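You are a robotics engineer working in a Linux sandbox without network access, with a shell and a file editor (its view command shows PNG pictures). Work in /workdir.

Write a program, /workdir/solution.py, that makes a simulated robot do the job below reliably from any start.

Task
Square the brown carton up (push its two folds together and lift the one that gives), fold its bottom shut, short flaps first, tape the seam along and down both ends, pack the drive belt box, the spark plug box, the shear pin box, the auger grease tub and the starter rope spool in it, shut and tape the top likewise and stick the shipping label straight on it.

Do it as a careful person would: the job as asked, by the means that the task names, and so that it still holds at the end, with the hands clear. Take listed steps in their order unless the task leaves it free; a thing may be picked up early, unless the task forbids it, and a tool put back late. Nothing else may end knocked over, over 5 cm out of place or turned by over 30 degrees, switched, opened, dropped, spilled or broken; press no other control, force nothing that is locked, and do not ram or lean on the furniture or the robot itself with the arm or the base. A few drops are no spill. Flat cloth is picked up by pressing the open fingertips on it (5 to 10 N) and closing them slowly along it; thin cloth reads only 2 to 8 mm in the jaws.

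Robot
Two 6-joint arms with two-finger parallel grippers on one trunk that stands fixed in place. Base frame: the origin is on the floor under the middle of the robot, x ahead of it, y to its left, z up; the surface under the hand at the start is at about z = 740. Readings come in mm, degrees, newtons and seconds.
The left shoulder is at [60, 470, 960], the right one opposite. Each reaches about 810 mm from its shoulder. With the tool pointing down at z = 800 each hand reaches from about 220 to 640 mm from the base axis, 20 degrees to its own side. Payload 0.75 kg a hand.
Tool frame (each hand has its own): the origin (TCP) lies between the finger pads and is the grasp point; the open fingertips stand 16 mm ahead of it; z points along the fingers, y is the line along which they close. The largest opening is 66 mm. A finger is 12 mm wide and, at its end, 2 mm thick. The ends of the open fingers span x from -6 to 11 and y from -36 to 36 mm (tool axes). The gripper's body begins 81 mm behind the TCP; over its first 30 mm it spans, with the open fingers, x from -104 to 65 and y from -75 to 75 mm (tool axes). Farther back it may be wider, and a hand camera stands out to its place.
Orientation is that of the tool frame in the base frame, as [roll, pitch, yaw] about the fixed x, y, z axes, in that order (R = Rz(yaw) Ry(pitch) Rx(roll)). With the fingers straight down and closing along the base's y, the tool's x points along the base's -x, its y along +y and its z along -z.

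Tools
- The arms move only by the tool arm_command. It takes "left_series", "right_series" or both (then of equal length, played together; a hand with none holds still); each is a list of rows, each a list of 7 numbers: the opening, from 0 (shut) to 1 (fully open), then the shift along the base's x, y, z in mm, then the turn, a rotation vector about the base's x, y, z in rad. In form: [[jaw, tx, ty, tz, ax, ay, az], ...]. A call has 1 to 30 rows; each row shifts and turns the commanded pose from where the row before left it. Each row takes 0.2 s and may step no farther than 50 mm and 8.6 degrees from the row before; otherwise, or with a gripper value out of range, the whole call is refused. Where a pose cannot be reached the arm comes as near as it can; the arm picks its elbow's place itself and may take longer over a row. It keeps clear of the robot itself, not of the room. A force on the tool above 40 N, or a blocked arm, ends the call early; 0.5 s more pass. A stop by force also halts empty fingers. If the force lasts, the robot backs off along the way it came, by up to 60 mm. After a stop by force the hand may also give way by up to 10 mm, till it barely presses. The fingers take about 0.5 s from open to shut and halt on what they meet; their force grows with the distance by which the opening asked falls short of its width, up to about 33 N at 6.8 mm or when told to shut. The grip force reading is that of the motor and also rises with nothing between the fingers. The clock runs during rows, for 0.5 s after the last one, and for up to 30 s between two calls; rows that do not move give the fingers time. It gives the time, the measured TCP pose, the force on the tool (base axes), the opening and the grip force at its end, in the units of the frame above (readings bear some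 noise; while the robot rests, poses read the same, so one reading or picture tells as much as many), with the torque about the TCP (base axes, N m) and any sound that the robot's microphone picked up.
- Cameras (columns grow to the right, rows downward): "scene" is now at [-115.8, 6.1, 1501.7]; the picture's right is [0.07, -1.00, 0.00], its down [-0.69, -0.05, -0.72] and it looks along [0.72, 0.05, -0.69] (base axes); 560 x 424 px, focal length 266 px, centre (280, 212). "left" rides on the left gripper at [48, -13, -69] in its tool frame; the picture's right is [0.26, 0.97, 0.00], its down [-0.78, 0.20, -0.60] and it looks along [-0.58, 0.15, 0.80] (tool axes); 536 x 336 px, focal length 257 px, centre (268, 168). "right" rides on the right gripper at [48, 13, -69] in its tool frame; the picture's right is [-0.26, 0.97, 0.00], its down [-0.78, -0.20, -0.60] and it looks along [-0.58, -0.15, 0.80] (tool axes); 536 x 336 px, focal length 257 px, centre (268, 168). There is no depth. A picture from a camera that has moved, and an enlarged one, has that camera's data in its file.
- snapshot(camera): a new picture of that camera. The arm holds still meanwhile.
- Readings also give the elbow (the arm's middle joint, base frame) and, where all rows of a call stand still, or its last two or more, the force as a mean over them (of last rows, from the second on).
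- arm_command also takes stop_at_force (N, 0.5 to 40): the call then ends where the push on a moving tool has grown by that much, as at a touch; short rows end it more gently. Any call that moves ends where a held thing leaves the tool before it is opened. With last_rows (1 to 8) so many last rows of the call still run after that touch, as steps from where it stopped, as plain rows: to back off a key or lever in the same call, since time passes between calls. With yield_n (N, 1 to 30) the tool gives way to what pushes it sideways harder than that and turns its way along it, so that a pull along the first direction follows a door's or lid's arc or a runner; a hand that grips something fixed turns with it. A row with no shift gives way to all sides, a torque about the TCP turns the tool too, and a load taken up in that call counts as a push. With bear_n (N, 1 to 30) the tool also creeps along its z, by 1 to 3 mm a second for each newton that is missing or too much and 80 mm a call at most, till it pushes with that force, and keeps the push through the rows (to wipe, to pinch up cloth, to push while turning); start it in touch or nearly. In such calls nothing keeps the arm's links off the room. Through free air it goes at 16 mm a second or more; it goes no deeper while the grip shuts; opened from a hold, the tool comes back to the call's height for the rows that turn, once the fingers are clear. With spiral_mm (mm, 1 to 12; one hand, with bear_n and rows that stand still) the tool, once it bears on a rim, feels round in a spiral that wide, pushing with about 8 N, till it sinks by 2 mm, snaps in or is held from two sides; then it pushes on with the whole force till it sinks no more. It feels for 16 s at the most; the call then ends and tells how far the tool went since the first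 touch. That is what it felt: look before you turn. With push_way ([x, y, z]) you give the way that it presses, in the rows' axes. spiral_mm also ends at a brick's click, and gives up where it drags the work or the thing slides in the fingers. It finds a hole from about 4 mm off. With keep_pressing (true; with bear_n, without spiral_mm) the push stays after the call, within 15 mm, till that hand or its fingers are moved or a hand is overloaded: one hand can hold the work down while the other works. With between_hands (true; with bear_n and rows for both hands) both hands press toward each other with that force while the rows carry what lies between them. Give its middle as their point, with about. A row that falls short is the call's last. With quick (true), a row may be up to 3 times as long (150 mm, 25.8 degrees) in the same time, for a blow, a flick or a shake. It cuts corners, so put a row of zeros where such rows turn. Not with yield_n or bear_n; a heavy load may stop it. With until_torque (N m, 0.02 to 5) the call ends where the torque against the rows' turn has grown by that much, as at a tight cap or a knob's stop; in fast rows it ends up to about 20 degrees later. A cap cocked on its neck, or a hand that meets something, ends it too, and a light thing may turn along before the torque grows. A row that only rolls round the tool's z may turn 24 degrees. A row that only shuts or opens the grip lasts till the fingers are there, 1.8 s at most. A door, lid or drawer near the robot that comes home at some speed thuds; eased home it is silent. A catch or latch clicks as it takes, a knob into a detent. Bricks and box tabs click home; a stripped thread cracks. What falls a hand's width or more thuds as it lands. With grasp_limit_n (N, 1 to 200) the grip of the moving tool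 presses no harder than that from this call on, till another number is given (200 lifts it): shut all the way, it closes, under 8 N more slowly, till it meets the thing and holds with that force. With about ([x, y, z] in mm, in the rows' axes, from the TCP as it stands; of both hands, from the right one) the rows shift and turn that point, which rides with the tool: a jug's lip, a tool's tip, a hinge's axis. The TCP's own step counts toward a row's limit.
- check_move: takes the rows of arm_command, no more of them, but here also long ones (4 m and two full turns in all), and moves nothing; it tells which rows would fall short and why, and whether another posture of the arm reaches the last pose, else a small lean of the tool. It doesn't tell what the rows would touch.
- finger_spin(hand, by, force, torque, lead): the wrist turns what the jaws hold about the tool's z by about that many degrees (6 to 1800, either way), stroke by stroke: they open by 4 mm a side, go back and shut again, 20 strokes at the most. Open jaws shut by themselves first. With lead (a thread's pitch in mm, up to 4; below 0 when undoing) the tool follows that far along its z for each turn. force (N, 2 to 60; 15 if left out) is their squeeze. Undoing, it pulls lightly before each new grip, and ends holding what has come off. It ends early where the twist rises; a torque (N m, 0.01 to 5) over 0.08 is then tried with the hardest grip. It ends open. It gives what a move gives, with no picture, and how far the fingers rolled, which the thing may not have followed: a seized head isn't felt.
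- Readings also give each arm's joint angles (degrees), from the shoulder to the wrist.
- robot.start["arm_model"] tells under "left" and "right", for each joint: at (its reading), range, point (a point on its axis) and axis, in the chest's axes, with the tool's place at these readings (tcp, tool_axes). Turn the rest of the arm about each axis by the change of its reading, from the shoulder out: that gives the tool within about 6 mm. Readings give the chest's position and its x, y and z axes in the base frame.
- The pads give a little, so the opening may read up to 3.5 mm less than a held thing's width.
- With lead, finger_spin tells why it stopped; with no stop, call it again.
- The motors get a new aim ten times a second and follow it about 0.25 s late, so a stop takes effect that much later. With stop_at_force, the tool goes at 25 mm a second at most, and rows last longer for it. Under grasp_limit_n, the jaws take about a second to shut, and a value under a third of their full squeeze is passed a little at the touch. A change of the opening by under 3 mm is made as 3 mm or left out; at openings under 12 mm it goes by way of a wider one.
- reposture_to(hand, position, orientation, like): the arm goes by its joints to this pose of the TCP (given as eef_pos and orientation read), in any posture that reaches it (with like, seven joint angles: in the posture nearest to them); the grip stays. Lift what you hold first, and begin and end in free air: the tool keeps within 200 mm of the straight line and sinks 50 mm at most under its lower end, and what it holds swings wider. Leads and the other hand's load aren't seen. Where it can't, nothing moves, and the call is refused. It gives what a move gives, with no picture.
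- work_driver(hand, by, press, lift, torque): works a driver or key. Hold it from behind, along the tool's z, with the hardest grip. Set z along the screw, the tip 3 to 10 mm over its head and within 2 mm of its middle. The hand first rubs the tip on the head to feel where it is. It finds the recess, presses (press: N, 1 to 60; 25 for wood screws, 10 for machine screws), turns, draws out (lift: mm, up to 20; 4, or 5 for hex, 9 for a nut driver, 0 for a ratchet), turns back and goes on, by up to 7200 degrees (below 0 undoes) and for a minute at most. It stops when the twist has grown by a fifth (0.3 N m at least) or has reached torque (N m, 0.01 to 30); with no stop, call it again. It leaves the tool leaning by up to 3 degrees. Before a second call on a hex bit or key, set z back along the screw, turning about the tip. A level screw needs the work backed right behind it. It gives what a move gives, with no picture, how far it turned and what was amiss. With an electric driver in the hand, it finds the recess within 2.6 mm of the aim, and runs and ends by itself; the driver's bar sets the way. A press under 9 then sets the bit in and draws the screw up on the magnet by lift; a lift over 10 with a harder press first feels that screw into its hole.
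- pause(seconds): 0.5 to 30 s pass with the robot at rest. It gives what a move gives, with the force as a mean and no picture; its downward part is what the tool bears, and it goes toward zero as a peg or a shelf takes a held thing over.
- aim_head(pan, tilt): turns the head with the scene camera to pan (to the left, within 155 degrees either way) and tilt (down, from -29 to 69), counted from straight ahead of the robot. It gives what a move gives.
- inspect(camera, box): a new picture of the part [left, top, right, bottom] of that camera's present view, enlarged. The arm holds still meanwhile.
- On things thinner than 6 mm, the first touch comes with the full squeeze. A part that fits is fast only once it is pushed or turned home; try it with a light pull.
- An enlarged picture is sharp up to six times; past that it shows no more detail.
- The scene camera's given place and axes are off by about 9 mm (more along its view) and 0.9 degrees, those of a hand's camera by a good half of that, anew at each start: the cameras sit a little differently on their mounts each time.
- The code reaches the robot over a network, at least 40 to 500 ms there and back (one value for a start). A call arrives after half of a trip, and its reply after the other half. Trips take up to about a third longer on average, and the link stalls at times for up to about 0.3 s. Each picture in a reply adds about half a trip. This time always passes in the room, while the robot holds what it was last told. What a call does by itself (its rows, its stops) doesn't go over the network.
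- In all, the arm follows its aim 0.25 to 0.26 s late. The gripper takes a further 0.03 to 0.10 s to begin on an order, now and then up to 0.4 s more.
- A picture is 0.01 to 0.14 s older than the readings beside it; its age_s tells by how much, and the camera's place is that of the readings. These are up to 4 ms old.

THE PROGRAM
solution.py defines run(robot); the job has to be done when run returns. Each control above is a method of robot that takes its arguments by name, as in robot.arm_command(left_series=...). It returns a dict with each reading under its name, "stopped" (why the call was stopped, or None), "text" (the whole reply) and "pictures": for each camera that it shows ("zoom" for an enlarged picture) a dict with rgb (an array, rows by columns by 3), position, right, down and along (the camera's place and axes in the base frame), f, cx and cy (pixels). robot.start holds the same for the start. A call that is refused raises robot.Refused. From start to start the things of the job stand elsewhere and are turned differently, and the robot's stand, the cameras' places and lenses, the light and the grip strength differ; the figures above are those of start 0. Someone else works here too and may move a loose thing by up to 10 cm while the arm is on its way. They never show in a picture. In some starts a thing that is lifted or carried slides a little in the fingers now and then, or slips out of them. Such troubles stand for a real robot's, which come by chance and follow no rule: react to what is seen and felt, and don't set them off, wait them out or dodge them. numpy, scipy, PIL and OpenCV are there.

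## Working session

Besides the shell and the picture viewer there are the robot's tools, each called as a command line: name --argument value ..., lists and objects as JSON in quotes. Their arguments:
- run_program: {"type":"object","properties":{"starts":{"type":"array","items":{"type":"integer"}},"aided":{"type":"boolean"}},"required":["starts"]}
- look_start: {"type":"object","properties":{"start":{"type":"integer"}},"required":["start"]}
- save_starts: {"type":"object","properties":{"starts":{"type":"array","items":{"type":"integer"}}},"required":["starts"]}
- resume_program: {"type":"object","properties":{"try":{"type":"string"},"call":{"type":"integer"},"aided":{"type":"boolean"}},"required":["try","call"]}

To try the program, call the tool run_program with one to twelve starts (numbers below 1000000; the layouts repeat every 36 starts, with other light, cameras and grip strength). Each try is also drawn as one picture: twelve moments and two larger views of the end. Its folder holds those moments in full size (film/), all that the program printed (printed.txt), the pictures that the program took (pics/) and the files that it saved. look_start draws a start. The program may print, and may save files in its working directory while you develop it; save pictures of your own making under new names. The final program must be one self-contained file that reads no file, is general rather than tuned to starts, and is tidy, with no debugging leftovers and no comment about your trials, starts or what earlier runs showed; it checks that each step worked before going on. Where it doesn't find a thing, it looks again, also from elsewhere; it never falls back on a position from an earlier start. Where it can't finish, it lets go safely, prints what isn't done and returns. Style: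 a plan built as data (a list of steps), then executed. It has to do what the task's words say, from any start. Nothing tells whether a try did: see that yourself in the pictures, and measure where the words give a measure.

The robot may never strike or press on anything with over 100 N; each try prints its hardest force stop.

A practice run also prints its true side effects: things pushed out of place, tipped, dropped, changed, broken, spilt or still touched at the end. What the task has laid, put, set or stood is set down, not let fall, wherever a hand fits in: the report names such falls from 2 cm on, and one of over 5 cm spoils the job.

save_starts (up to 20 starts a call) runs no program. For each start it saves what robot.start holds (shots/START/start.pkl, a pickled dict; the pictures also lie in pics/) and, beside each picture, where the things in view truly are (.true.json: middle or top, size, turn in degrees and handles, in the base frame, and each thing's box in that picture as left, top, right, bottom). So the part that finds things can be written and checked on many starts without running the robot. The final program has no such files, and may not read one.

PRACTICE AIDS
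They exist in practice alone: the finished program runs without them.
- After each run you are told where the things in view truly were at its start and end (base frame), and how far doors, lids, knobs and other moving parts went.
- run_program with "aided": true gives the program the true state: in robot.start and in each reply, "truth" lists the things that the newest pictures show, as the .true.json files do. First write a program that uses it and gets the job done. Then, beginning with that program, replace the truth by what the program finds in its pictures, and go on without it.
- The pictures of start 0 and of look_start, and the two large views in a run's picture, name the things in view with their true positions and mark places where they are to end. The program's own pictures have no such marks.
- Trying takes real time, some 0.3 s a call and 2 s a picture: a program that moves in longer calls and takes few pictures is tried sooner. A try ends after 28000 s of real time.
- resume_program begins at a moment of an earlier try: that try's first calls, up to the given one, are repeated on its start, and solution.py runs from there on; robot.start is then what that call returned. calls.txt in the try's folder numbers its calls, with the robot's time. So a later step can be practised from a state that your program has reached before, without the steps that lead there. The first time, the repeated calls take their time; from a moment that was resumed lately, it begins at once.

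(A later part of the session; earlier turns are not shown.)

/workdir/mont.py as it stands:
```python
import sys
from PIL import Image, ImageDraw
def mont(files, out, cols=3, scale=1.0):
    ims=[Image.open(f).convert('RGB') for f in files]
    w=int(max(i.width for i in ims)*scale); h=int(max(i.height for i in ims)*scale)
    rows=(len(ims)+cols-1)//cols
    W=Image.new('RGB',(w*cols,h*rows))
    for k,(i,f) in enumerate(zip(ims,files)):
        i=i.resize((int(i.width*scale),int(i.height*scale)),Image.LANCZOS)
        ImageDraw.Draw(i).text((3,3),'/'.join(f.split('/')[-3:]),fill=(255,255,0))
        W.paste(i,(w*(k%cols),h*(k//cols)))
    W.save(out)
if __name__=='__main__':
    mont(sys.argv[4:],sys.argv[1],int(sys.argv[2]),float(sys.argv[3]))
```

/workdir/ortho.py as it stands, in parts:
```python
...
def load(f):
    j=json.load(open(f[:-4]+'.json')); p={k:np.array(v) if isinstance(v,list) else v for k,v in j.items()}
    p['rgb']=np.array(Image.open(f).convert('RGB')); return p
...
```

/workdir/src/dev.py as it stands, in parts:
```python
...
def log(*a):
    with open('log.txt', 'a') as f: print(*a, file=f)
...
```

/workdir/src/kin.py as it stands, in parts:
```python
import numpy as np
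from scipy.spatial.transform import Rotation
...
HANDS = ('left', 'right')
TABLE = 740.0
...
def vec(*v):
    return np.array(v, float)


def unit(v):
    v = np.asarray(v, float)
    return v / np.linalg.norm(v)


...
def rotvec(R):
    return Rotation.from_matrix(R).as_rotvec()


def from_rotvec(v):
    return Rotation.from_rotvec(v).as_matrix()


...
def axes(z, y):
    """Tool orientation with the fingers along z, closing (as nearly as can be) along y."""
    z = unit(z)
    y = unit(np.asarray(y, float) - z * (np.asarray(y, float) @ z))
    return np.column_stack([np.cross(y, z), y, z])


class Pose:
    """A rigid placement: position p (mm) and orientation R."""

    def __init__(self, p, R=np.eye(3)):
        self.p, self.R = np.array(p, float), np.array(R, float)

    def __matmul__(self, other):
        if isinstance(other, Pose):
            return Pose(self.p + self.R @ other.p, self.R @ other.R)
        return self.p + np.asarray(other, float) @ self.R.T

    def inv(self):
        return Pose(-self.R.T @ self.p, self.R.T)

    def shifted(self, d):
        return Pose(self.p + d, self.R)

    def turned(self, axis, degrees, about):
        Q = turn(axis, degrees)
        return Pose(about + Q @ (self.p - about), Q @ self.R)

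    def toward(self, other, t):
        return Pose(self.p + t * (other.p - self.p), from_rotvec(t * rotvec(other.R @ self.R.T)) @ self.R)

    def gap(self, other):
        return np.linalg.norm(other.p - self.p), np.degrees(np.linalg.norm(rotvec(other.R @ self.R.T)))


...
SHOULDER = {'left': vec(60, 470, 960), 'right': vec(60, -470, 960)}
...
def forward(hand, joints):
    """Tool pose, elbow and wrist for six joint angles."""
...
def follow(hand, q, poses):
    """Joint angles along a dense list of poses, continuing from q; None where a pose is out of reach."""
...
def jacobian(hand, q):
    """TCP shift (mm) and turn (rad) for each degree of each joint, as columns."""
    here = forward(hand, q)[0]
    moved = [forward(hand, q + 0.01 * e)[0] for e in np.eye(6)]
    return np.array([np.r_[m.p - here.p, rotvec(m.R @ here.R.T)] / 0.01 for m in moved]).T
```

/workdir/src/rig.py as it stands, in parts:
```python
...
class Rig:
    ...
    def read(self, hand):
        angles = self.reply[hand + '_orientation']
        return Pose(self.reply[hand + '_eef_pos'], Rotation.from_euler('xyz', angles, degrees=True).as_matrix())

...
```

View /workdir/v/a.png

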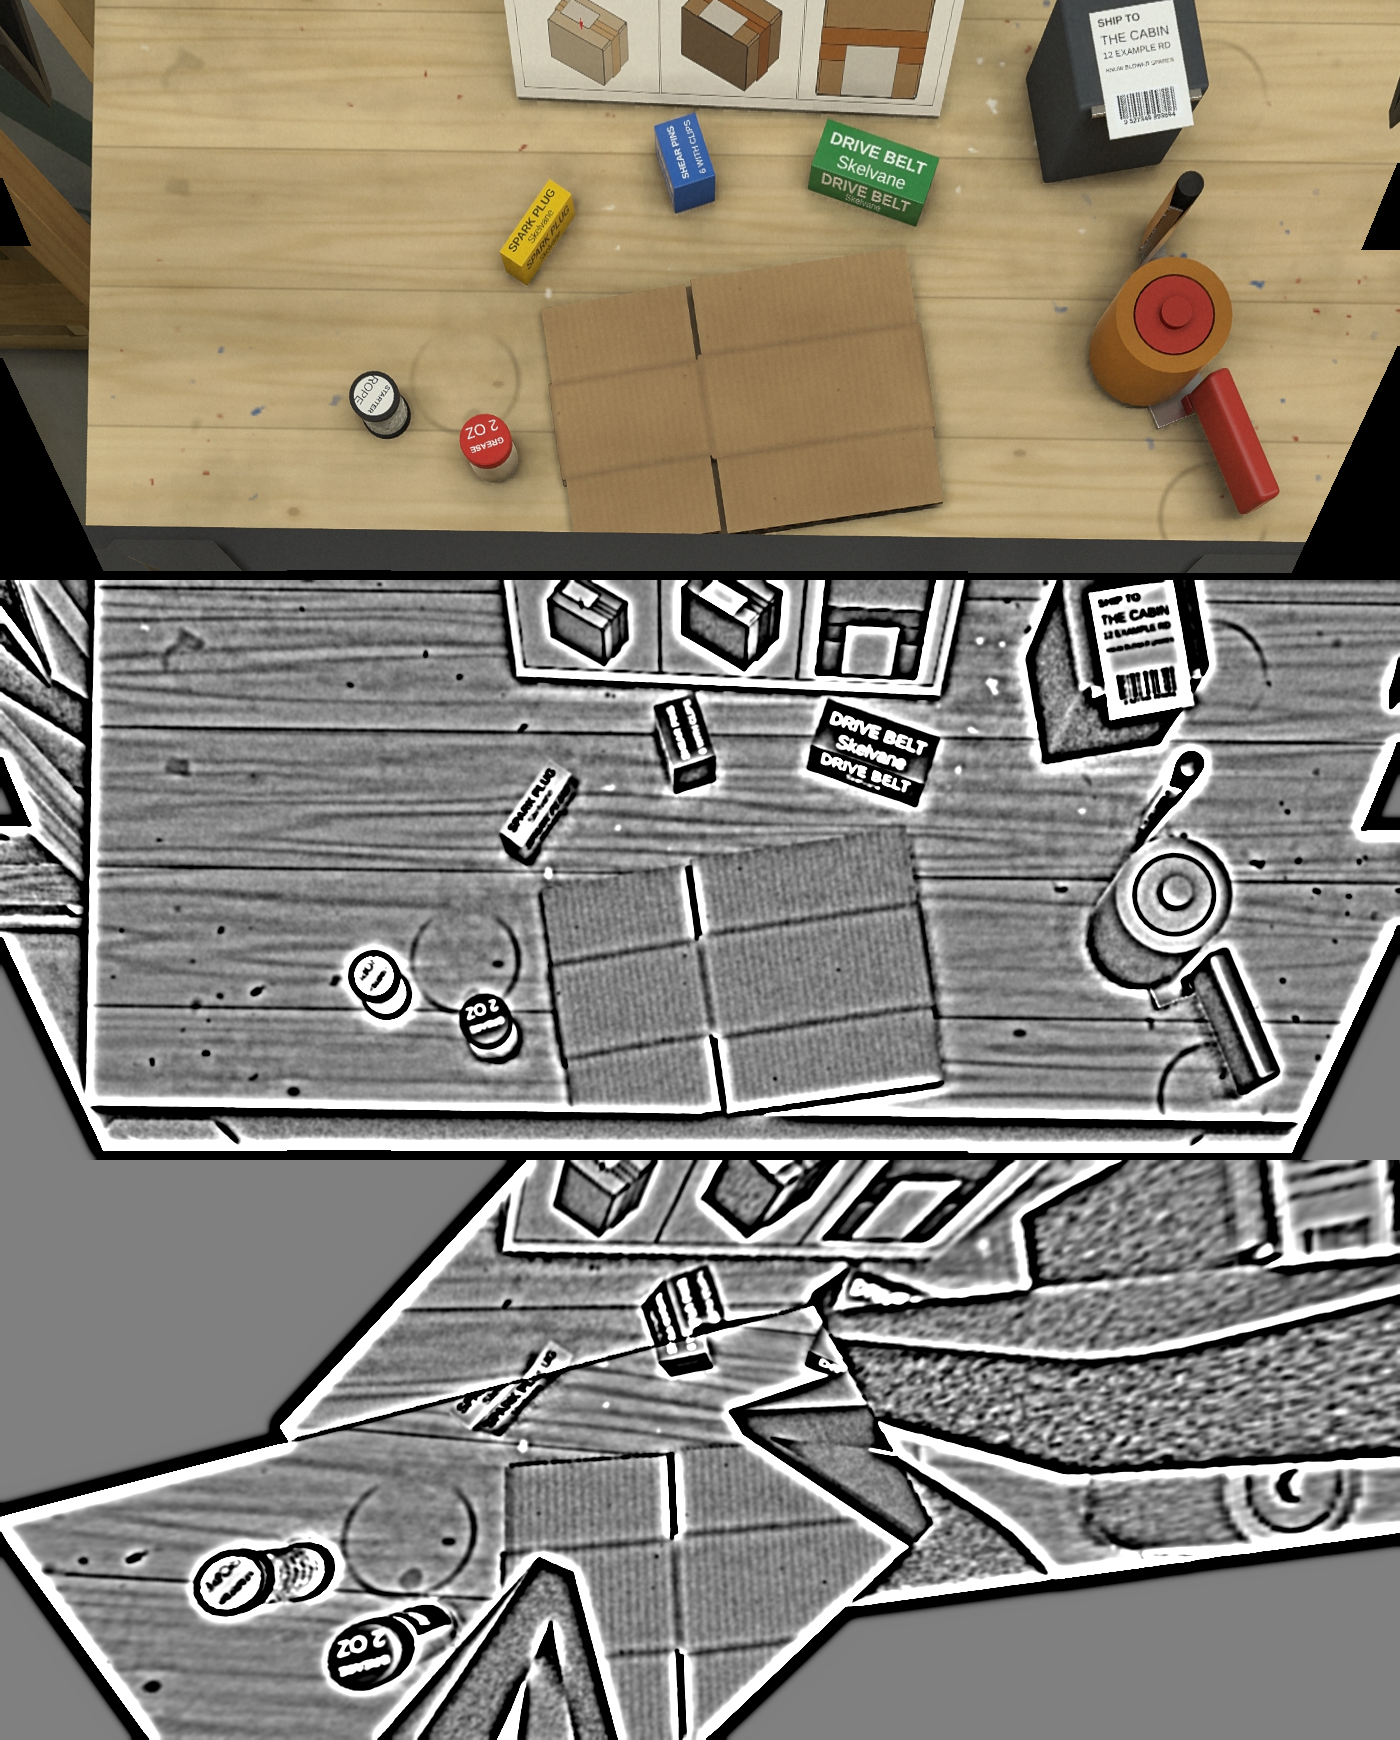

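```bash
cd /workdir; cat > src/sight.py <<'E'


# ---------------------------------------------------------------- pictures

class View:
    """A picture with the place of its camera (columns of R: right, down, along)."""

    def __init__(self, picture, place=None):
        self.rgb = np.asarray(picture['rgb'])
        self.f, self.middle = picture['f'], vec(picture['cx'], picture['cy']) - 0.5
        given = np.column_stack([picture['right'], picture['down'], picture['along']])
        self.given = Pose(picture['position'], Rotation.from_matrix(given).as_matrix())
        self.place = place or self.given

    def pixels(self, points):
        d = (np.asarray(points, float) - self.place.p) @ self.place.R
        return self.middle + self.f * d[..., :2] / np.maximum(d[..., 2:], 1e-3)

    def rays(self, pixels):
        """Directions, in the camera's axes, through pixels."""
        flat = (np.asarray(pixels, float) - self.middle) / self.f
        return np.concatenate([flat, np.ones_like(flat[..., :1])], -1)

    def holds(self, pixels, margin=2):
        return np.all((pixels > margin) & (pixels < vec(*self.rgb.shape[1::-1]) - 1 - margin), -1)


def on_level(place, rays, z=TABLE):
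    """Where rays from a camera meet a level plane."""
    d = rays @ place.R.T
    return place.p + d * ((z - place.p[2]) / np.minimum(d[..., 2:], -1e-3))


def sample(image, pixels):
    pixels = np.asarray(pixels, np.float32)
    return cv2.remap(image, pixels[..., 0], pixels[..., 1], cv2.INTER_LINEAR)


def blur(image, sigma):
    return cv2.GaussianBlur(image, (0, 0), sigma)


def disc(radius):
    return cv2.getStructuringElement(cv2.MORPH_ELLIPSE, (2 * radius + 1, 2 * radius + 1))


def grown(mask, radius):
    return (cv2.dilate if radius > 0 else cv2.erode)(mask.astype(np.uint8), disc(abs(radius))) > 0


def tones(rgb):
    """Log brightness, red against green and green against blue."""
    r, g, b = np.moveaxis(np.log(rgb.astype(np.float32) + 8), -1, 0)
    return np.stack([(r + g + b) / 3, r - g, g - b], -1)


# The bench as seen from above, a millimetre to the pixel: rows run along x, columns along y.
CORNER, CHART = vec(140, -760), (660, 1520)


def chart_points(z=TABLE):
    x, y = np.indices(CHART)
    return np.stack([x + CORNER[0], y + CORNER[1], np.full(CHART, z)], -1)


def from_above(views, z=TABLE):
    """The views laid out on a level plane, and where any of them shows it."""
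    points = chart_points(z)
    chart, seen = np.zeros((*CHART, 3), np.uint8), np.zeros(CHART, bool)
    for view in views:
        pixels = view.pixels(points)
        inside = view.holds(pixels) & ~seen
        chart[inside] = sample(view.rgb, pixels)[inside]
        seen |= inside
    return chart, seen


def bare_wood(chart, seen, likely):
    """Where the chart shows the bench top itself."""
    tone = blur(tones(chart), 1.5)
    tone -= np.median(tone[seen & likely], axis=0)
    wood = seen & (np.abs(tone[..., 0] + 0.05) < 0.33) & (np.abs(tone[..., 1]) < 0.06) & (np.abs(tone[..., 2]) < 0.16)
    return grown(grown(grown(grown(wood, 6), -6) & seen, -9), 5)


def grain(chart, wood):
    """The fine pattern of the wood, free of light and shade; zero elsewhere."""
    light, weight = tones(chart)[..., 0] * wood, wood.astype(np.float32)
    fine, coarse = (blur(light, s) / (blur(weight, s) + 1e-6) for s in (1.3, 6))
    return np.tanh((fine - coarse) / 0.04) * wood


def swing_to_match(view, own, own_wood, pattern, reach):
    """Turns a camera by up to so many degrees, so that the grain it shows lies best on the bench's pattern."""
    cells = np.argwhere(own_wood & (np.abs(own) > 0.25))
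    cells = cells[np.random.default_rng(0).permutation(len(cells))[:1500]]
    rays = ((np.c_[cells + CORNER, np.full(len(cells), TABLE)] - view.place.p) @ view.place.R).astype(np.float32)
    marks, target, best = own[tuple(cells.T)], blur(pattern, 1.5), (0.0, view.place)
    across = np.arange(-reach, reach + 0.1, 0.6)
    for roll in np.arange(-reach, reach + 0.1, 1.2):
        spins = np.radians([[a, b, roll] for a in across for b in across])
        turns = (view.place.R @ from_rotvec(spins)).astype(np.float32)
        d = rays @ turns.transpose(0, 2, 1)
        hits = d[..., :2] * (np.float32(TABLE - view.place.p[2]) / d[..., 2:]) + (view.place.p[:2] - CORNER).astype(np.float32)
        scores = sample(target, hits[..., ::-1]) @ marks
        if scores.max() > best[0]:
            best = scores.max(), Pose(view.place.p, view.place.R @ from_rotvec(spins[scores.argmax()]))
    return best[1]


def patch_matches(own, own_wood, pattern, wood, reach, half=20):
    """Rows (x, y in the view's chart, x, y on the bench, 2 x 2 weight) for patches of grain found in both."""
    rows, edge = [], half + reach
    filled = cv2.blur((own_wood & wood).astype(np.float32), (2 * half + 1, 2 * half + 1))
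    for i in range(edge, CHART[0] - edge, half):
        for j in range(edge, CHART[1] - edge, half):
            if filled[i, j] < 0.7:
                continue
            fit = cv2.matchTemplate(pattern[i - edge:i + edge + 1, j - edge:j + edge + 1],
                                    own[i - half:i + half + 1, j - half:j + half + 1], cv2.TM_CCOEFF_NORMED)
            a, b = np.unravel_index(fit.argmax(), fit.shape)
            if fit[a, b] < 0.6 or not (0 < a < 2 * reach and 0 < b < 2 * reach):
                continue
            c = fit[a - 1:a + 2, b - 1:b + 2].astype(float)
            twist = (c[0, 2] + c[2, 0] - c[0, 0] - c[2, 2]) / 4
            bend, ways = np.linalg.eigh([[2 * c[1, 1] - c[0, 1] - c[2, 1], twist], [twist, 2 * c[1, 1] - c[1, 0] - c[1, 2]]])
            slope = vec(c[2, 1] - c[0, 1], c[1, 2] - c[1, 0]) / 2
            nudge = np.clip(ways @ (ways.T @ slope / np.maximum(bend, 0.01)), -1, 1)
            weight = (ways * np.sqrt(np.maximum(bend - 0.008, 0) / (1.05 - fit[a, b]))).T
            here = CORNER + [i, j]
            rows.append([*here, *(here + [a - reach, b - reach] + nudge), *weight.ravel()])
    return np.array(rows).reshape(-1, 8)


def nudged(place, change):
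    """A camera's place after a small shift (mm) and turn (degrees) in its own axes."""
    return place @ Pose(change[:3], from_rotvec(np.radians(change[3:])))


def register(view, pattern, wood, reach):
    """Ties a hand camera's picture to the bench's grain: its rays, the points that they meet, and their weights."""
    def own_chart():
        chart, seen = from_above([view])
        seen &= np.linalg.norm(chart_points() - view.place.p, axis=-1) < 2.0 * (view.place.p[2] - TABLE)
        lit = seen & wood & (chart.max(-1) > 90)
        own_wood = bare_wood(chart, seen, lit) if lit.sum() > 5000 else np.zeros(CHART, bool)
        return grain(chart, own_wood), own_wood

    own, own_wood = own_chart()
    if own_wood.sum() < 8000:
        return None
    view.place = swing_to_match(view, own, own_wood, pattern, reach)
    for search in (9, 4):
        rows = patch_matches(*own_chart(), pattern, wood, search)
        if len(rows) < 15:
            return None
        rays = view.rays(view.pixels(np.c_[rows[:, :2], np.full(len(rows), TABLE)]))
        points, weights = np.c_[rows[:, 2:4], np.full(len(rows), TABLE)], rows[:, 4:].reshape(-1, 2, 2)

        def misses(change):
            return np.einsum('nij,nj->ni', weights, (on_level(nudged(view.place, change), rays) - points)[:, :2])

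        change = least_squares(lambda c: np.r_[misses(c).ravel(), c / 30], np.zeros(6), loss='cauchy', f_scale=0.5).x
        good = np.linalg.norm(misses(change), axis=1) < 1.0
        view.place = nudged(view.place, change)
    return (rays[good], points[good], weights[good]) if good.sum() >= max(15, 0.6 * len(good)) else None
E
sed -i 's/^import numpy as np/import cv2\nimport numpy as np\nfrom scipy.optimize import least_squares/' src/kin.py
cat > cal1.py <<'E'
import pickle,sys,time
exec(open('src/kin.py').read()+open('src/sight.py').read())
k=sys.argv[1]; D=pickle.load(open(f'runs/076_start{k}/data.pkl','rb'))
S=[View(p) for p in D['scene']]
chart,seen=from_above(S); P=chart_points(); likely=(np.abs(P[...,1])<600)&(P[...,0]>260)&(P[...,0]<690)
wood=bare_wood(chart,seen,likely); pat=grain(chart,wood)
cv2.imwrite(f'v/w{k}.png',np.vstack([chart[::-1,::-1,::-1]*(0.5+0.5*wood[::-1,::-1,None])]).astype(np.uint8))
out=[]; t=time.time()
for r in D['hand']:
    v=View(r['pic']); m=register(v,pat,wood,7.2)
    if m is None: print('x',end=' '); continue
    print(len(m[0]),end=' ',flush=True)
    out.append(dict(hand=r['hand'],q=r['q'],before=r['before'],read=r['read'],given=(v.given.p,v.given.R),place=(v.place.p,v.place.R),rays=m[0],srays=S[0].rays(S[0].pixels(m[1])),w=m[2]))
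print(time.time()-t)
pickle.dump(dict(views=out,scene=(S[0].given.p,S[0].given.R)),open(f'/tmp/cal{k}.pkl','wb'))
E
export OMP_NUM_THREADS=1; (python3 cal1.py 22; python3 cal1.py 3) > /tmp/o1 & (python3 cal1.py 17; python3 cal1.py 34) > /tmp/o2; wait; cat /tmp/o1 /tmp/o2; python3 mont.py v/a.png 2 0.55 v/w22.png v/w3.png v/w17.png v/w34.png
```

```text
x 181 57 64 x 63 x x 20 19 x 93 x 49 45 68 x 144 25 28 31 46 23 231 109 52 x 34 29 x 66 75 163 92 66 15 70 41 26 41 52 107 85 34 55 x 41 15 x 73 65 x 58 30 40 41 38 33 27 36 123 48 47 x 27 147 36 151 77 83 30 68 72 111 121 80 x 93 47 180 43 20 105 152 99 68 115 59 98 49 115 47 156 159 91 27 244.70980215072632
115 22 34 131 x 18 156 22 79 x 227 189 162 26 48 70 142 286 146 220 x 20 x 330 142 67 16 x x 34 84 185 249 148 67 x 133 71 21 50 205 127 116 28 x x 17 19 x x 25 61 97 43 25 58 x 17 172 86 234 69 64 x 87 204 34 270 46 87 81 131 54 140 16 63 73 92 x 250 111 29 113 205 145 137 66 97 121 106 166 117 112 35 109 x 179.08096766471863
97 327 223 131 31 174 143 22 85 99 191 223 132 98 100 121 195 284 165 240 53 63 x 364 156 148 40 48 100 x 112 192 282 198 98 23 170 108 63 x 202 154 171 57 99 43 119 x 72 26 108 36 145 x x x x 110 186 118 248 x 119 90 95 257 84 55 97 99 104 233 142 196 128 95 45 137 x 340 144 x 175 252 214 194 175 163 19 126 127 152 268 35 26 x 244.59813499450684
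94 272 219 52 49 103 159 x 55 62 37 153 152 92 95 109 180 287 22 248 96 81 44 308 165 145 x 99 58 42 147 37 293 174 158 25 165 112 38 125 179 211 159 37 30 19 83 x 62 119 18 115 24 69 168 32 129 64 189 142 77 315 47 313 91 74 125 131 80 104 139 94 93 181 101 258 92 134 79 113 241 88 114 242 153 113 91 97 78 78 65 89 221 263 139 100 183.22703742980957
```

View /workdir/v/a.png

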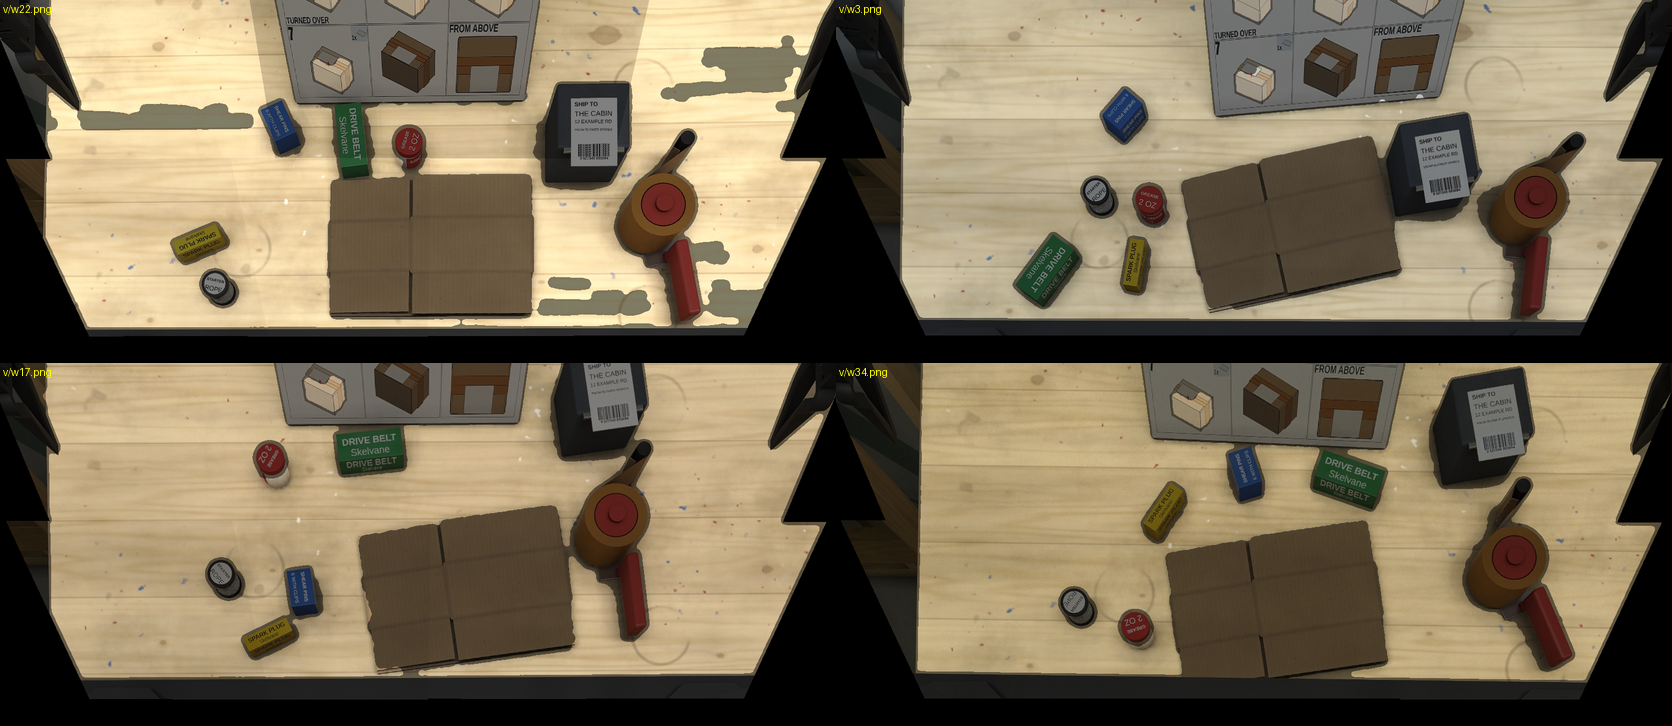

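```bash
cd /workdir; cat > cal2.py <<'E'
import pickle,sys,time
exec(open('src/kin.py').read()+open('src/sight.py').read())
np.set_printoptions(precision=2,suppress=True,linewidth=220)
def J6(h,q): return jacobian(h,q)
def torque(h,q):
    # gravity torque (N m) about each joint
    P,e,w=forward(h,q); pts=lambda q:(lambda P,e,w:np.array([(SHOULDER[h]+e)/2,e,(e+w)/2,w,P@vec(-10,0,-110)]))(*forward(h,q))
    m=vec(0.8,0.6,0.5,0.5,0.9)*9.81; z0=pts(q)[:,2]@m
    return np.array([-(pts(q+.01*d)[:,2]@m-z0)/np.radians(.01)/1000 for d in np.eye(6)])
def load(k):
    D=pickle.load(open(f'/tmp/cal{k}.pkl','rb')); V=D['views']
    for v in V:
        v['read']=Pose(*v['read']); v['given']=Pose(*v['given']); v['place']=Pose(*v['place'])
        v['q']=follow(v['hand'],v['q'],[v['read']])[0]
        v['tau']=torque(v['hand'],v['q']); v['J']=jacobian(v['hand'],v['q']); v['mount']=v['read'].inv()@v['given']; v['dir']=np.sign(v['q']-v['before'])
    return V,Pose(*D['scene'])
def info(v,S):
    # linearised residual in the camera's place and the scene camera's place
    f=lambda c,s:np.einsum('nij,nj->ni',v['w'],(on_level(nudged(v['place'],c),v['rays'])-on_level(nudged(S,s),v['srays']))[:,:2]).ravel()
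    r=f(np.zeros(6),np.zeros(6)); A=np.array([(f(.01*e,np.zeros(6))-r)/.01 for e in np.eye(6)]+[(f(np.zeros(6),.01*e)-r)/.01 for e in np.eye(6)]).T
    v['rms']=r.std(); v['C']=np.linalg.inv(A[:,:6].T@A[:,:6])*r.var()*4; v['B']=-np.linalg.lstsq(A[:,:6],A[:,6:],rcond=None)[0]
def diff(a,b):
    d=a.inv()@b; return np.r_[d.p,np.degrees(rotvec(d.R))]
if __name__=='__main__':
  for k in (17,34):
    V,S=load(k)
    for v in V: info(v,S)
    print(k,'rms',np.median([v['rms'] for v in V]),'sd',np.median([np.sqrt(np.diag(v['C'])) for v in V],0))
    for h in HANDS:
        W=[v for v in V if v['hand']==h and len(v['rays'])>120][:14]
        for v in W:
            T=v['place']@v['mount'].inv(); d=np.r_[T.p-v['read'].p,rotvec(T.R@v['read'].R.T)]
            print(h[0],v['q'].round().astype(int),'dp',d[:3].round(0),'dq',np.linalg.solve(v['J'],d).round(1),'tau',v['tau'][1:].round(1),v['dir'].astype(int))
E
python3 cal2.py
```

```text
17 rms 0.1689243981216147 sd [0.39 0.38 0.21 0.05 0.06 0.02]
l [ 60  15  93 -36  99 -39] dp [-8. 10. -7.] dq [-1.4 -0.6  1.3  3.5  0.5  0.8] tau [ 8.2  4.4  0.4 -0.3 -0. ] [ 1 -1  1 -1 -1 -1]
l [ 31  13 121 -59  63 -42] dp [-12.  12.  -6.] dq [-1.6 -0.3  0.7  3.6  0.7  0.8] tau [ 7.1  3.6  0.4 -0.3 -0. ] [-1 -1  1 -1 -1 -1]
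l [ 51  -3 133 -82  35 -44] dp [ 5. 22. -5.] dq [-2.6 -0.6  0.9  2.8  0.5  0.4] tau [ 5.4  4.2  0.3 -0.2 -0. ] [ 1 -1  1 -1 -1 -1]
l [ 66  24  96 -59  56 -76] dp [ 6. 23. -9.] dq [-2.1 -1.   2.4  1.9 -0.   1.7] tau [ 9.4  4.4  0.4 -0.1 -0. ] [ 1  1 -1  1  1 -1]
l [  52    4   97  -27   91 -112] dp [-1. 11. -3.] dq [-2.9 -1.1  0.9  3.7 -0.4 -1. ] tau [ 6.8  4.6  0.3 -0.2  0. ] [-1 -1  1  1  1 -1]
l [ 24  15  97  -9  65 -37] dp [-5.  1. -0.] dq [-1.4 -0.3  0.1  3.8  0.9  0.3] tau [ 8.5  4.6  0.   0.1 -0. ] [-1 -1  1 -1 -1  1]
l [25 15 80 20 75 13] dp [-0. -2.  6.] dq [-1.1 -0.1 -0.3  3.5  0.6  0.6] tau [ 8.9  5.1 -0.2  0.2  0. ] [ 1 -1 -1  1  1  1]
l [22 22 94  0 50 25] dp [1. 1. 3.] dq [-1.5  0.2 -1.   4.1  1.4  0.2] tau [9.4 4.6 0.  0.3 0. ] [-1  1  1 -1 -1  1]
l [  6  13 104  45  71  95] dp [17.  4. 10.] dq [-2.7  1.7 -2.2  4.4  1.8 -0.5] tau [ 7.9  4.2 -0.4 -0.2 -0. ] [-1 -1  1 -1  1  1]
l [ 46  -3 122   3  60  81] dp [ 3. -4. -0.] dq [-2.2  1.2 -1.2  4.   0.6 -0.3] tau [5.5 4.3 0.  0.  0. ] [ 1 -1  1 -1 -1 -1]
l [ 39  -1 110 -24  51 104] dp [ 3.  2. -3.] dq [-1.7  1.  -1.5  4.2  1.  -0.3] tau [6.4 4.9 0.3 0.2 0. ] [-1  1 -1 -1 -1  1]
l [ 11  20  97 -15  60 134] dp [5. 3. 1.] dq [-2.3  1.  -2.5  5.   1.4 -1.2] tau [ 8.8  4.4  0.2 -0.   0. ] [-1  1 -1  1  1  1]
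l [ 44   7 106 -14  58 149] dp [ 6.  6. -1.] dq [-2.9  0.5 -1.1  4.3  0.6 -1.5] tau [7.3 4.5 0.2 0.  0. ] [ 1 -1  1  1 -1  1]
l [32 21 71 -2 76 96] dp [ 4. -0.  2.] dq [-1.9  1.1 -2.3  4.3  1.5 -0.4] tau [9.6 5.  0.1 0.1 0. ] [-1  1 -1 -1  1 -1]
r [ 30  11  89  26  83 -30] dp [ 10.   7. -12.] dq [-1.2  2.7 -0.6  3.2 -1.2 -1.8] tau [ 8.1  4.8 -0.4  0.   0. ] [ 1  1 -1 -1 -1 -1]
r [  48   32   64  -17   59 -123] dp [  9.   8. -14.] dq [-0.9  3.4 -3.6  2.8  0.4 -0.3] tau [11.1  5.1  0.1  0.3 -0. ] [ 1  1 -1 -1  1  1]
r [ 72  19  74 -33  75 -78] dp [ 12.   5. -18.] dq [-2.2  2.6 -1.4  2.7 -1.4 -0.8] tau [ 9.5  5.   0.3  0.1 -0. ] [ 1 -1  1 -1 -1  1]
r [46 51 37 40 88 22] dp [ 5.  1. -9.] dq [-1.1  1.4  0.3  3.2 -0.7 -2. ] tau [12.7  5.  -0.5  0.1  0.1] [ 1 -1 -1  1  1  1]
r [ 23  17  71  15  75 108] dp [ -1.  10. -12.] dq [-0.2  0.2  2.6  3.6 -3.1 -0.8] tau [ 9.1  5.  -0.1  0.2  0. ] [-1 -1  1 -1  1  1]
r [ 24  15 102   2  56  94] dp [  0.   5. -15.] dq [-0.7  1.6  0.9  3.5 -2.5 -0.8] tau [8.3 4.4 0.1 0.1 0. ] [ 1 -1  1 -1 -1 -1]
r [ 22  -6 112   9  52 129] dp [  2.  12. -15.] dq [ 0.3  1.9  1.2  3.5 -3.3 -0.1] tau [ 5.7  4.9 -0.   0.2  0. ] [-1 -1  1  1 -1  1]
r [ 48  -7 125  -4  16 132] dp [ 10.   5. -19.] dq [-1.   3.7  0.3  2.6 -4.2 -0.2] tau [5.5 4.8 0.1 0.5 0.1] [ 1 -1  1 -1 -1  1]
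r [ 50  31  60 -16  63 150] dp [  3.   3. -19.] dq [-0.9  1.1  1.3  2.6 -2.7  0.3] tau [11.   5.1  0.3  0.3  0. ] [-1  1 -1 -1 -1  1]
r [64 48 33 24 76 77] dp [  3.  -2. -14.] dq [-1.2 -2.   7.1  3.6 -4.5 -3.1] tau [12.6  5.1 -0.2  0.3  0. ] [-1  1 -1  1  1 -1]
r [67 22 77 -2 67 62] dp [ 10.  -7. -18.] dq [-2.6  0.1  3.1  3.5 -3.4 -2.3] tau [9.8 5.  0.1 0.2 0. ] [ 1 -1  1 -1 -1 -1]
r [  33   37   83 -101  -52 -109] dp [ 9.  8. -0.] dq [ 0.3  1.4 -1.1  3.9  1.5 -0.8] tau [11.   4.6 -0.5  0.2 -0. ] [ 1  1 -1 -1 -1 -1]
r [  44   32   90  -79  -28 -132] dp [14.  6. -6.] dq [-0.1  2.6 -2.4  4.6  0.8 -1.6] tau [10.7  4.7 -0.3  0.3  0. ] [ 1 -1  1  1  1 -1]
r [  29   11  111  -91  -22 -117] dp [14.  7. -7.] dq [ 0.4  2.9 -1.7  7.8  1.4 -4.8] tau [ 8.   4.7 -0.2  0.1  0. ] [-1 -1  1 -1  1  1]
34 rms 0.14569251690994464 sd [0.38 0.49 0.27 0.07 0.05 0.03]
l [ 60  14  93 -36  98 -39] dp [  8. -11.  -0.] dq [-0.6  1.5 -3.1  1.  -0.6 -3.5] tau [ 8.1  4.4  0.4 -0.3 -0. ] [ 1 -1  1 -1 -1 -1]
l [ 31  13 120 -59  63 -42] dp [  9. -14.  -1.] dq [ 0.6  1.2 -2.8  2.  -0.4 -3.2] tau [ 7.1  3.6  0.4 -0.3 -0. ] [-1 -1  1 -1 -1 -1]
l [  52    4   96  -27   90 -112] dp [  8. -16.  -1.] dq [-0.1  2.4 -3.5  1.4 -0.3 -2.9] tau [ 6.8  4.6  0.3 -0.2  0. ] [-1 -1  1  1  1 -1]
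l [24 16 80 21 75 12] dp [ 7. -6.  1.] dq [ 0.1  1.  -1.4  0.6 -0.7 -2. ] tau [ 9.   5.  -0.2  0.2  0. ] [ 1  1 -1  1  1  1]
l [22 21 94  0 51 24] dp [ 6. -8.  3.] dq [ 0.4  0.8 -1.6  0.9 -0.1 -1.8] tau [9.3 4.7 0.  0.3 0. ] [-1  1  1 -1 -1  1]
l [ 47  -4 123   3  60  82] dp [ 3. -8.  3.] dq [ 0.   0.9 -1.6  1.   0.1 -1.6] tau [5.4 4.3 0.  0.  0. ] [ 1 -1  1 -1 -1 -1]
l [ 39   0 110 -24  51 104] dp [  1. -10.   0.] dq [ 0.5  1.  -1.3  1.2 -0.  -1.9] tau [6.5 4.8 0.3 0.2 0. ] [-1  1 -1 -1 -1  1]
l [ 45   7 106 -14  58 150] dp [  2. -12.   1.] dq [ 0.5  1.4 -2.4  1.5  0.7 -2.1] tau [7.2 4.5 0.2 0.  0. ] [ 1 -1  1  1 -1  1]
l [32 21 72 -2 76 96] dp [  2. -11.   2.] dq [ 0.6  1.1 -2.   1.1  0.4 -1.7] tau [9.6 5.  0.1 0.1 0. ] [-1  1 -1 -1  1 -1]
l [ 39  39  35  25  90 129] dp [ 1. -9.  5.] dq [ 0.3  3.3 -6.6  1.1  2.6 -0.5] tau [11.5  4.8 -0.3  0.2 -0. ] [ 1  1 -1  1  1  1]
l [ 25   2 125  70  45  35] dp [ 7. -7.  3.] dq [ 0.6  1.  -1.8 -0.1 -0.5 -0.4] tau [ 6.3  4.2 -0.4 -0.1  0. ] [-1 -1  1  1 -1 -1]
l [  54   10  100  -25   25 -166] dp [ -1. -12.   3.] dq [ 0.3  1.2 -2.2  3.2  0.2 -3.9] tau [8.2 5.1 0.1 0.4 0. ] [-1 -1  1 -1 -1 -1]
l [  63   39   61  -49   89 -150] dp [  2. -14.  -4.] dq [ 0.1  2.6 -4.9  1.8  0.6 -3.8] tau [11.3  4.6  0.6 -0.2  0.1] [ 1  1 -1 -1  1 -1]
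l [  55   33   48  -28   78 -123] dp [  3. -14.   0.] dq [-0.   3.4 -6.4  2.2  2.1 -4.2] tau [11.   5.   0.3  0.2 -0. ] [-1 -1 -1  1 -1  1]
r [ 60  17  78  10  67 105] dp [10. -6. -9.] dq [-0.1 -0.3  1.8 -3.1 -2.3 -3.4] tau [ 9.2  5.1 -0.   0.2  0. ] [ 1 -1  1 -1  1  1]
r [ 50  31  61 -16  62 150] dp [ 7. -8. -4.] dq [-0.1 -0.9  3.1 -3.7 -2.8 -2.6] tau [11.   5.1  0.2  0.3  0. ] [-1  1 -1 -1  1  1]
r [ 22  -7 111  10  53 129] dp [  2. -12.  -9.] dq [-0.2 -0.3  2.  -3.6 -2.3 -3.7] tau [ 5.6  5.  -0.   0.3  0. ] [-1 -1  1  1 -1 -1]
r [ 47  -7 125  -4  16 131] dp [ 4. -4. -5.] dq [-0.6  0.2  1.2 -1.6 -2.2 -5.1] tau [5.4 4.9 0.1 0.5 0.1] [ 1 -1  1 -1 -1  1]
r [64 50 28 24 80 78] dp [ 10.  -0. -11.] dq [ 0.2 -0.7  2.8 -3.3 -2.8 -3.5] tau [12.7  5.1 -0.2  0.3  0. ] [ 1  1 -1 -1  1 -1]
r [34 -5 92 16 88 63] dp [  9. -10. -11.] dq [-0.3 -0.1  1.7 -3.4 -2.1 -3.7] tau [ 5.9  5.  -0.1  0.1  0. ] [ 1 -1  1 -1 -1 -1]
r [ 10   6 109  32  87  10] dp [ -0.  -9. -15.] dq [ 0.4  0.5  1.  -3.6 -2.1 -3.5] tau [ 6.8  4.2 -0.4 -0.2  0. ] [-1 -1  1  1  1 -1]
r [ 29  10  90  26  82 -30] dp [  3.  -3. -11.] dq [ 0.9  0.3  0.7 -3.3 -1.8 -2.4] tau [ 8.   4.8 -0.4  0.   0. ] [ 1  1 -1 -1 -1 -1]
r [  37   -1  122  -33   39 -111] dp [ 0. -2. -5.] dq [ 0.6  0.   2.  -4.9 -2.3 -0.9] tau [ 5.9  4.4  0.2  0.2 -0. ] [ 1 -1  1  1  1 -1]
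r [  48   32   65  -17   59 -123] dp [ 1. -4. -6.] dq [ 0.5 -0.8  3.1 -3.7 -2.8 -1.9] tau [11.   5.1  0.1  0.3 -0. ] [ 1  1 -1 -1  1  1]
r [ 72  19  75 -33  75 -78] dp [ 5.  2. -3.] dq [ 0.5  0.1  1.5 -3.4 -1.9 -1.8] tau [ 9.4  5.   0.3  0.1 -0. ] [ 1 -1  1 -1 -1  1]
r [  54   16   97  -49   32 -148] dp [ 1. -1. -4.] dq [ 0.1 -0.   1.8 -5.2 -2.  -0.9] tau [8.9 4.9 0.3 0.2 0. ] [-1  1 -1 -1 -1  1]
r [46 51 37 40 88 22] dp [  6.   1. -15.] dq [ 0.6  0.9 -0.3 -3.6 -1.4 -2.9] tau [12.7  5.  -0.5  0.1  0.1] [ 1 -1 -1  1  1  1]
r [  44   32   90  -79  -28 -131] dp [-10.   3. -13.] dq [ 0.5  0.9  0.4 -1.6 -1.1 -4.9] tau [10.6  4.7 -0.3  0.3  0. ] [ 1 -1  1  1  1 -1]
```

```bash
cd /workdir; cat > cal3.py <<'E'
from cal2 import *
def blocks(v,names):
    # columns: change of the camera's place (own axes) per parameter
    C=v['given']; r=C.p-v['read'].p; J=v['J']
    Jc=np.vstack([C.R.T@(J[:3]+np.cross(J[3:].T,r).T),np.degrees(C.R.T@J[3:])]); q=np.radians(v['q']); t=v['tau']
    F=dict(off=(np.eye(6),3),flex=(np.diag(t)[:,1:5],1),sgn=(np.diag(np.tanh(t/.05))[:,3:6],1),dir=(np.diag(v['dir']),1),
           ecc=(np.hstack([np.diag(np.sin(q)),np.diag(np.cos(q))]),1),gain=(np.diag(q),1))
    out=[(Jc@F[n][0],F[n][1]) for n in names if n in F]
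    if 'base' in names:
        r=C.p-SHOULDER[v['hand']]; out.append((np.vstack([np.hstack([C.R.T,C.R.T@np.radians(np.cross(np.eye(3),r)).T*2/10]),np.hstack([np.zeros((3,3)),C.R.T*2/10])]),5))
    if 'len' in names:
        P,e,w=forward(v['hand'],v['q']); out.append((np.vstack([C.R.T@np.array([unit(e-SHOULDER[v['hand']]),unit(w-e)]).T,np.zeros((3,2))]),3))
    return out,Jc
def fit(V,S,names,show=True):
    B=[blocks(v,names) for v in V]; n=sum(b.shape[1] for b,_ in B[0][0]); pr=np.concatenate([[s]*b.shape[1] for b,s in B[0][0]])
    sd=np.r_[pr,[4]*3+[.5]*3,pr,[4]*3+[.5]*3,[9]*3+[.9]*3]
    L=[np.linalg.cholesky(np.linalg.inv(v['C']+np.diag([.5]*3+[.1]*3)**2)).T for v in V]
    def devs(x):
        out=[]
        for v,(b,Jc) in zip(V,B):
            o=(n+6)*HANDS.index(v['hand']); d=np.hstack([m for m,_ in b])@x[o:o+n]
            off=x[o:o+6]; P=forward(v['hand'],v['q']+off)[0]@v['mount']
            P=nudged(nudged(P,d-Jc@off),x[o+n:o+n+6]); out.append(diff(P,nudged(v['place'],v['B']@x[-6:])))
        return np.array(out)
    x=np.zeros(len(sd)); A=np.zeros((len(V),6,len(sd)))
    for i,(v,(b,_)) in enumerate(zip(V,B)):
        o=(n+6)*HANDS.index(v['hand']); A[i,:,o:o+n]=-np.hstack([m for m,_ in b]); A[i,:,o+n:o+n+6]=-np.eye(6); A[i,:,-6:]=v['B']
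    for it in range(8):
        d=devs(x); r=np.einsum('nij,nj->ni',L,d); e=np.linalg.norm(r,axis=1); w=1/np.sqrt(1+(e/(1.5*np.median(e)))**2)
        M=np.vstack([(np.array(L)@A*w[:,None,None]).reshape(-1,len(sd)),np.diag(1/sd)]); x-=np.linalg.lstsq(M,np.r_[(r*w[:,None]).ravel(),x/sd],rcond=None)[0]
    d=devs(x); good=np.array([np.trace(v['C'][:3,:3])<2 for v in V])
    tip=np.array([np.linalg.norm(e[:3]+np.cross(np.radians(e[3:]),v['mount'].inv()@vec(0,0,16))) for v,e in zip(V,d)])[good]
    print(names,'tip med %.1f p90 %.1f'%(np.median(tip),np.percentile(tip,90)),'ang %.2f'%np.median(np.linalg.norm(d[good,3:],axis=1)))
    if show:
        for o in (0,n+6): print('    ',x[o:o+n],'mount',x[o+n:o+n+6])
        print('     scene',x[-6:])
    return x,d
if __name__=='__main__':
  for k in (17,34,3,22):
    V,S=load(k); V=[v for v in V if len(v['rays'])>40]
    for v in V: info(v,S)
    print(k)
    for names in (['off'],['off','flex'],['off','flex','sgn'],['off','flex','sgn','dir'],['off','flex','sgn','dir','gain'],['off','flex','sgn','dir','ecc'],['off','flex','sgn','dir','base','len']):
        fit(V,S,names,names==['off','flex','sgn','dir'])
E
python3 cal3.py
```

```text
17
['off'] tip med 1.0 p90 2.1 ang 0.17
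['off', 'flex'] tip med 1.0 p90 1.9 ang 0.18
['off', 'flex', 'sgn'] tip med 1.0 p90 1.9 ang 0.17
['off', 'flex', 'sgn', 'dir'] tip med 0.9 p90 1.9 ang 0.17
     [-1.58 -0.48  0.3   4.05  0.55 -0.19  0.01  0.04 -0.3   0.17  0.   -0.03  0.01 -0.02 -0.03 -0.06 -0.05 -0.02 -0.01] mount [-5.35 -1.37 -2.77  0.17  0.19  0.13]
     [-1.09 -0.14 -0.2   3.02  0.33 -0.58 -0.01  0.11 -0.03  0.15 -0.01 -0.05 -0.   -0.01 -0.04 -0.05 -0.01  0.    0.01] mount [-6.92 -4.1  12.67  0.22 -0.04  0.17]
     scene [ -4.8   -3.73 -12.97  -0.54   0.54   0.19]
['off', 'flex', 'sgn', 'dir', 'gain'] tip med 0.8 p90 1.6 ang 0.19
['off', 'flex', 'sgn', 'dir', 'ecc'] tip med 0.7 p90 1.7 ang 0.18
['off', 'flex', 'sgn', 'dir', 'base', 'len'] tip med 0.5 p90 1.0 ang 0.08
34
['off'] tip med 0.9 p90 1.7 ang 0.18
['off', 'flex'] tip med 0.8 p90 1.6 ang 0.16
['off', 'flex', 'sgn'] tip med 0.8 p90 1.6 ang 0.17
['off', 'flex', 'sgn', 'dir'] tip med 0.8 p90 1.4 ang 0.13
     [-0.22  0.34 -0.5   1.14 -0.7  -1.9  -0.02  0.03  0.11 -0.2  -0.02  0.06 -0.05 -0.06 -0.   -0.02 -0.12 -0.05 -0.02] mount [ 3.75  0.51 -2.41 -0.4   0.17  0.1 ]
     [ 1.02 -0.06  0.2  -3.57 -0.99 -2.63  0.   -0.01 -0.03  0.1   0.03 -0.01 -0.   -0.04 -0.03 -0.04 -0.09 -0.03 -0.06] mount [ 1.37  0.03  8.38 -0.06  0.15 -0.03]
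     scene [ 0.7   4.4  -1.7   0.2  -0.51 -0.52]
['off', 'flex', 'sgn', 'dir', 'gain'] tip med 0.8 p90 1.5 ang 0.12
['off', 'flex', 'sgn', 'dir', 'ecc'] tip med 0.8 p90 1.5 ang 0.13
['off', 'flex', 'sgn', 'dir', 'base', 'len'] tip med 0.7 p90 1.4 ang 0.12
3
['off'] tip med 0.8 p90 1.4 ang 0.14
['off', 'flex'] tip med 0.8 p90 1.4 ang 0.13
['off', 'flex', 'sgn'] tip med 0.8 p90 1.4 ang 0.13
['off', 'flex', 'sgn', 'dir'] tip med 0.8 p90 1.4 ang 0.13
     [ 0.63  0.22 -0.31 -3.31  2.39  1.85  0.    0.02  0.   -0.21  0.    0.06 -0.06 -0.03 -0.02  0.01 -0.02 -0.   -0.  ] mount [-0.7  -1.08 -0.23 -0.29 -0.29 -0.29]
     [ 0.27 -0.24  0.64  0.65 -0.84  0.22  0.01 -0.03 -0.04 -0.11 -0.07  0.02 -0.01  0.01  0.02  0.02 -0.03 -0.01 -0.01] mount [ 1.47 -0.56 -9.97 -0.61  0.2   0.15]
     scene [ -1.5   -5.04 -29.57   0.22  -0.5   -0.48]
['off', 'flex', 'sgn', 'dir', 'gain'] tip med 0.7 p90 1.3 ang 0.13
['off', 'flex', 'sgn', 'dir', 'ecc'] tip med 0.7 p90 1.3 ang 0.13
['off', 'flex', 'sgn', 'dir', 'base', 'len'] tip med 0.4 p90 1.2 ang 0.07
22
['off'] tip med 1.0 p90 1.5 ang 0.12
['off', 'flex'] tip med 1.0 p90 1.4 ang 0.12
['off', 'flex', 'sgn'] tip med 1.0 p90 1.4 ang 0.12
['off', 'flex', 'sgn', 'dir'] tip med 0.9 p90 1.5 ang 0.11
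     [-1.53 -0.5   0.36  3.92  0.08  0.2   0.    0.01 -0.07  0.23 -0.   -0.06 -0.01  0.   -0.   -0.02 -0.03 -0.   -0.02] mount [-0.63  1.18 -4.09 -0.27 -0.12 -0.09]
     [-0.62  0.37 -0.85  1.7   1.26 -1.45 -0.01  0.01  0.14  0.14 -0.02 -0.03 -0.03  0.01 -0.   -0.01 -0.01 -0.01 -0.  ] mount [-8.39  0.89  2.2  -0.04 -0.23 -0.11]
     scene [-2.78 -0.39 -1.12  1.22 -1.    0.33]
['off', 'flex', 'sgn', 'dir', 'gain'] tip med 0.8 p90 1.3 ang 0.12
['off', 'flex', 'sgn', 'dir', 'ecc'] tip med 0.8 p90 1.4 ang 0.11
['off', 'flex', 'sgn', 'dir', 'base', 'len'] tip med 0.6 p90 1.2 ang 0.09
```

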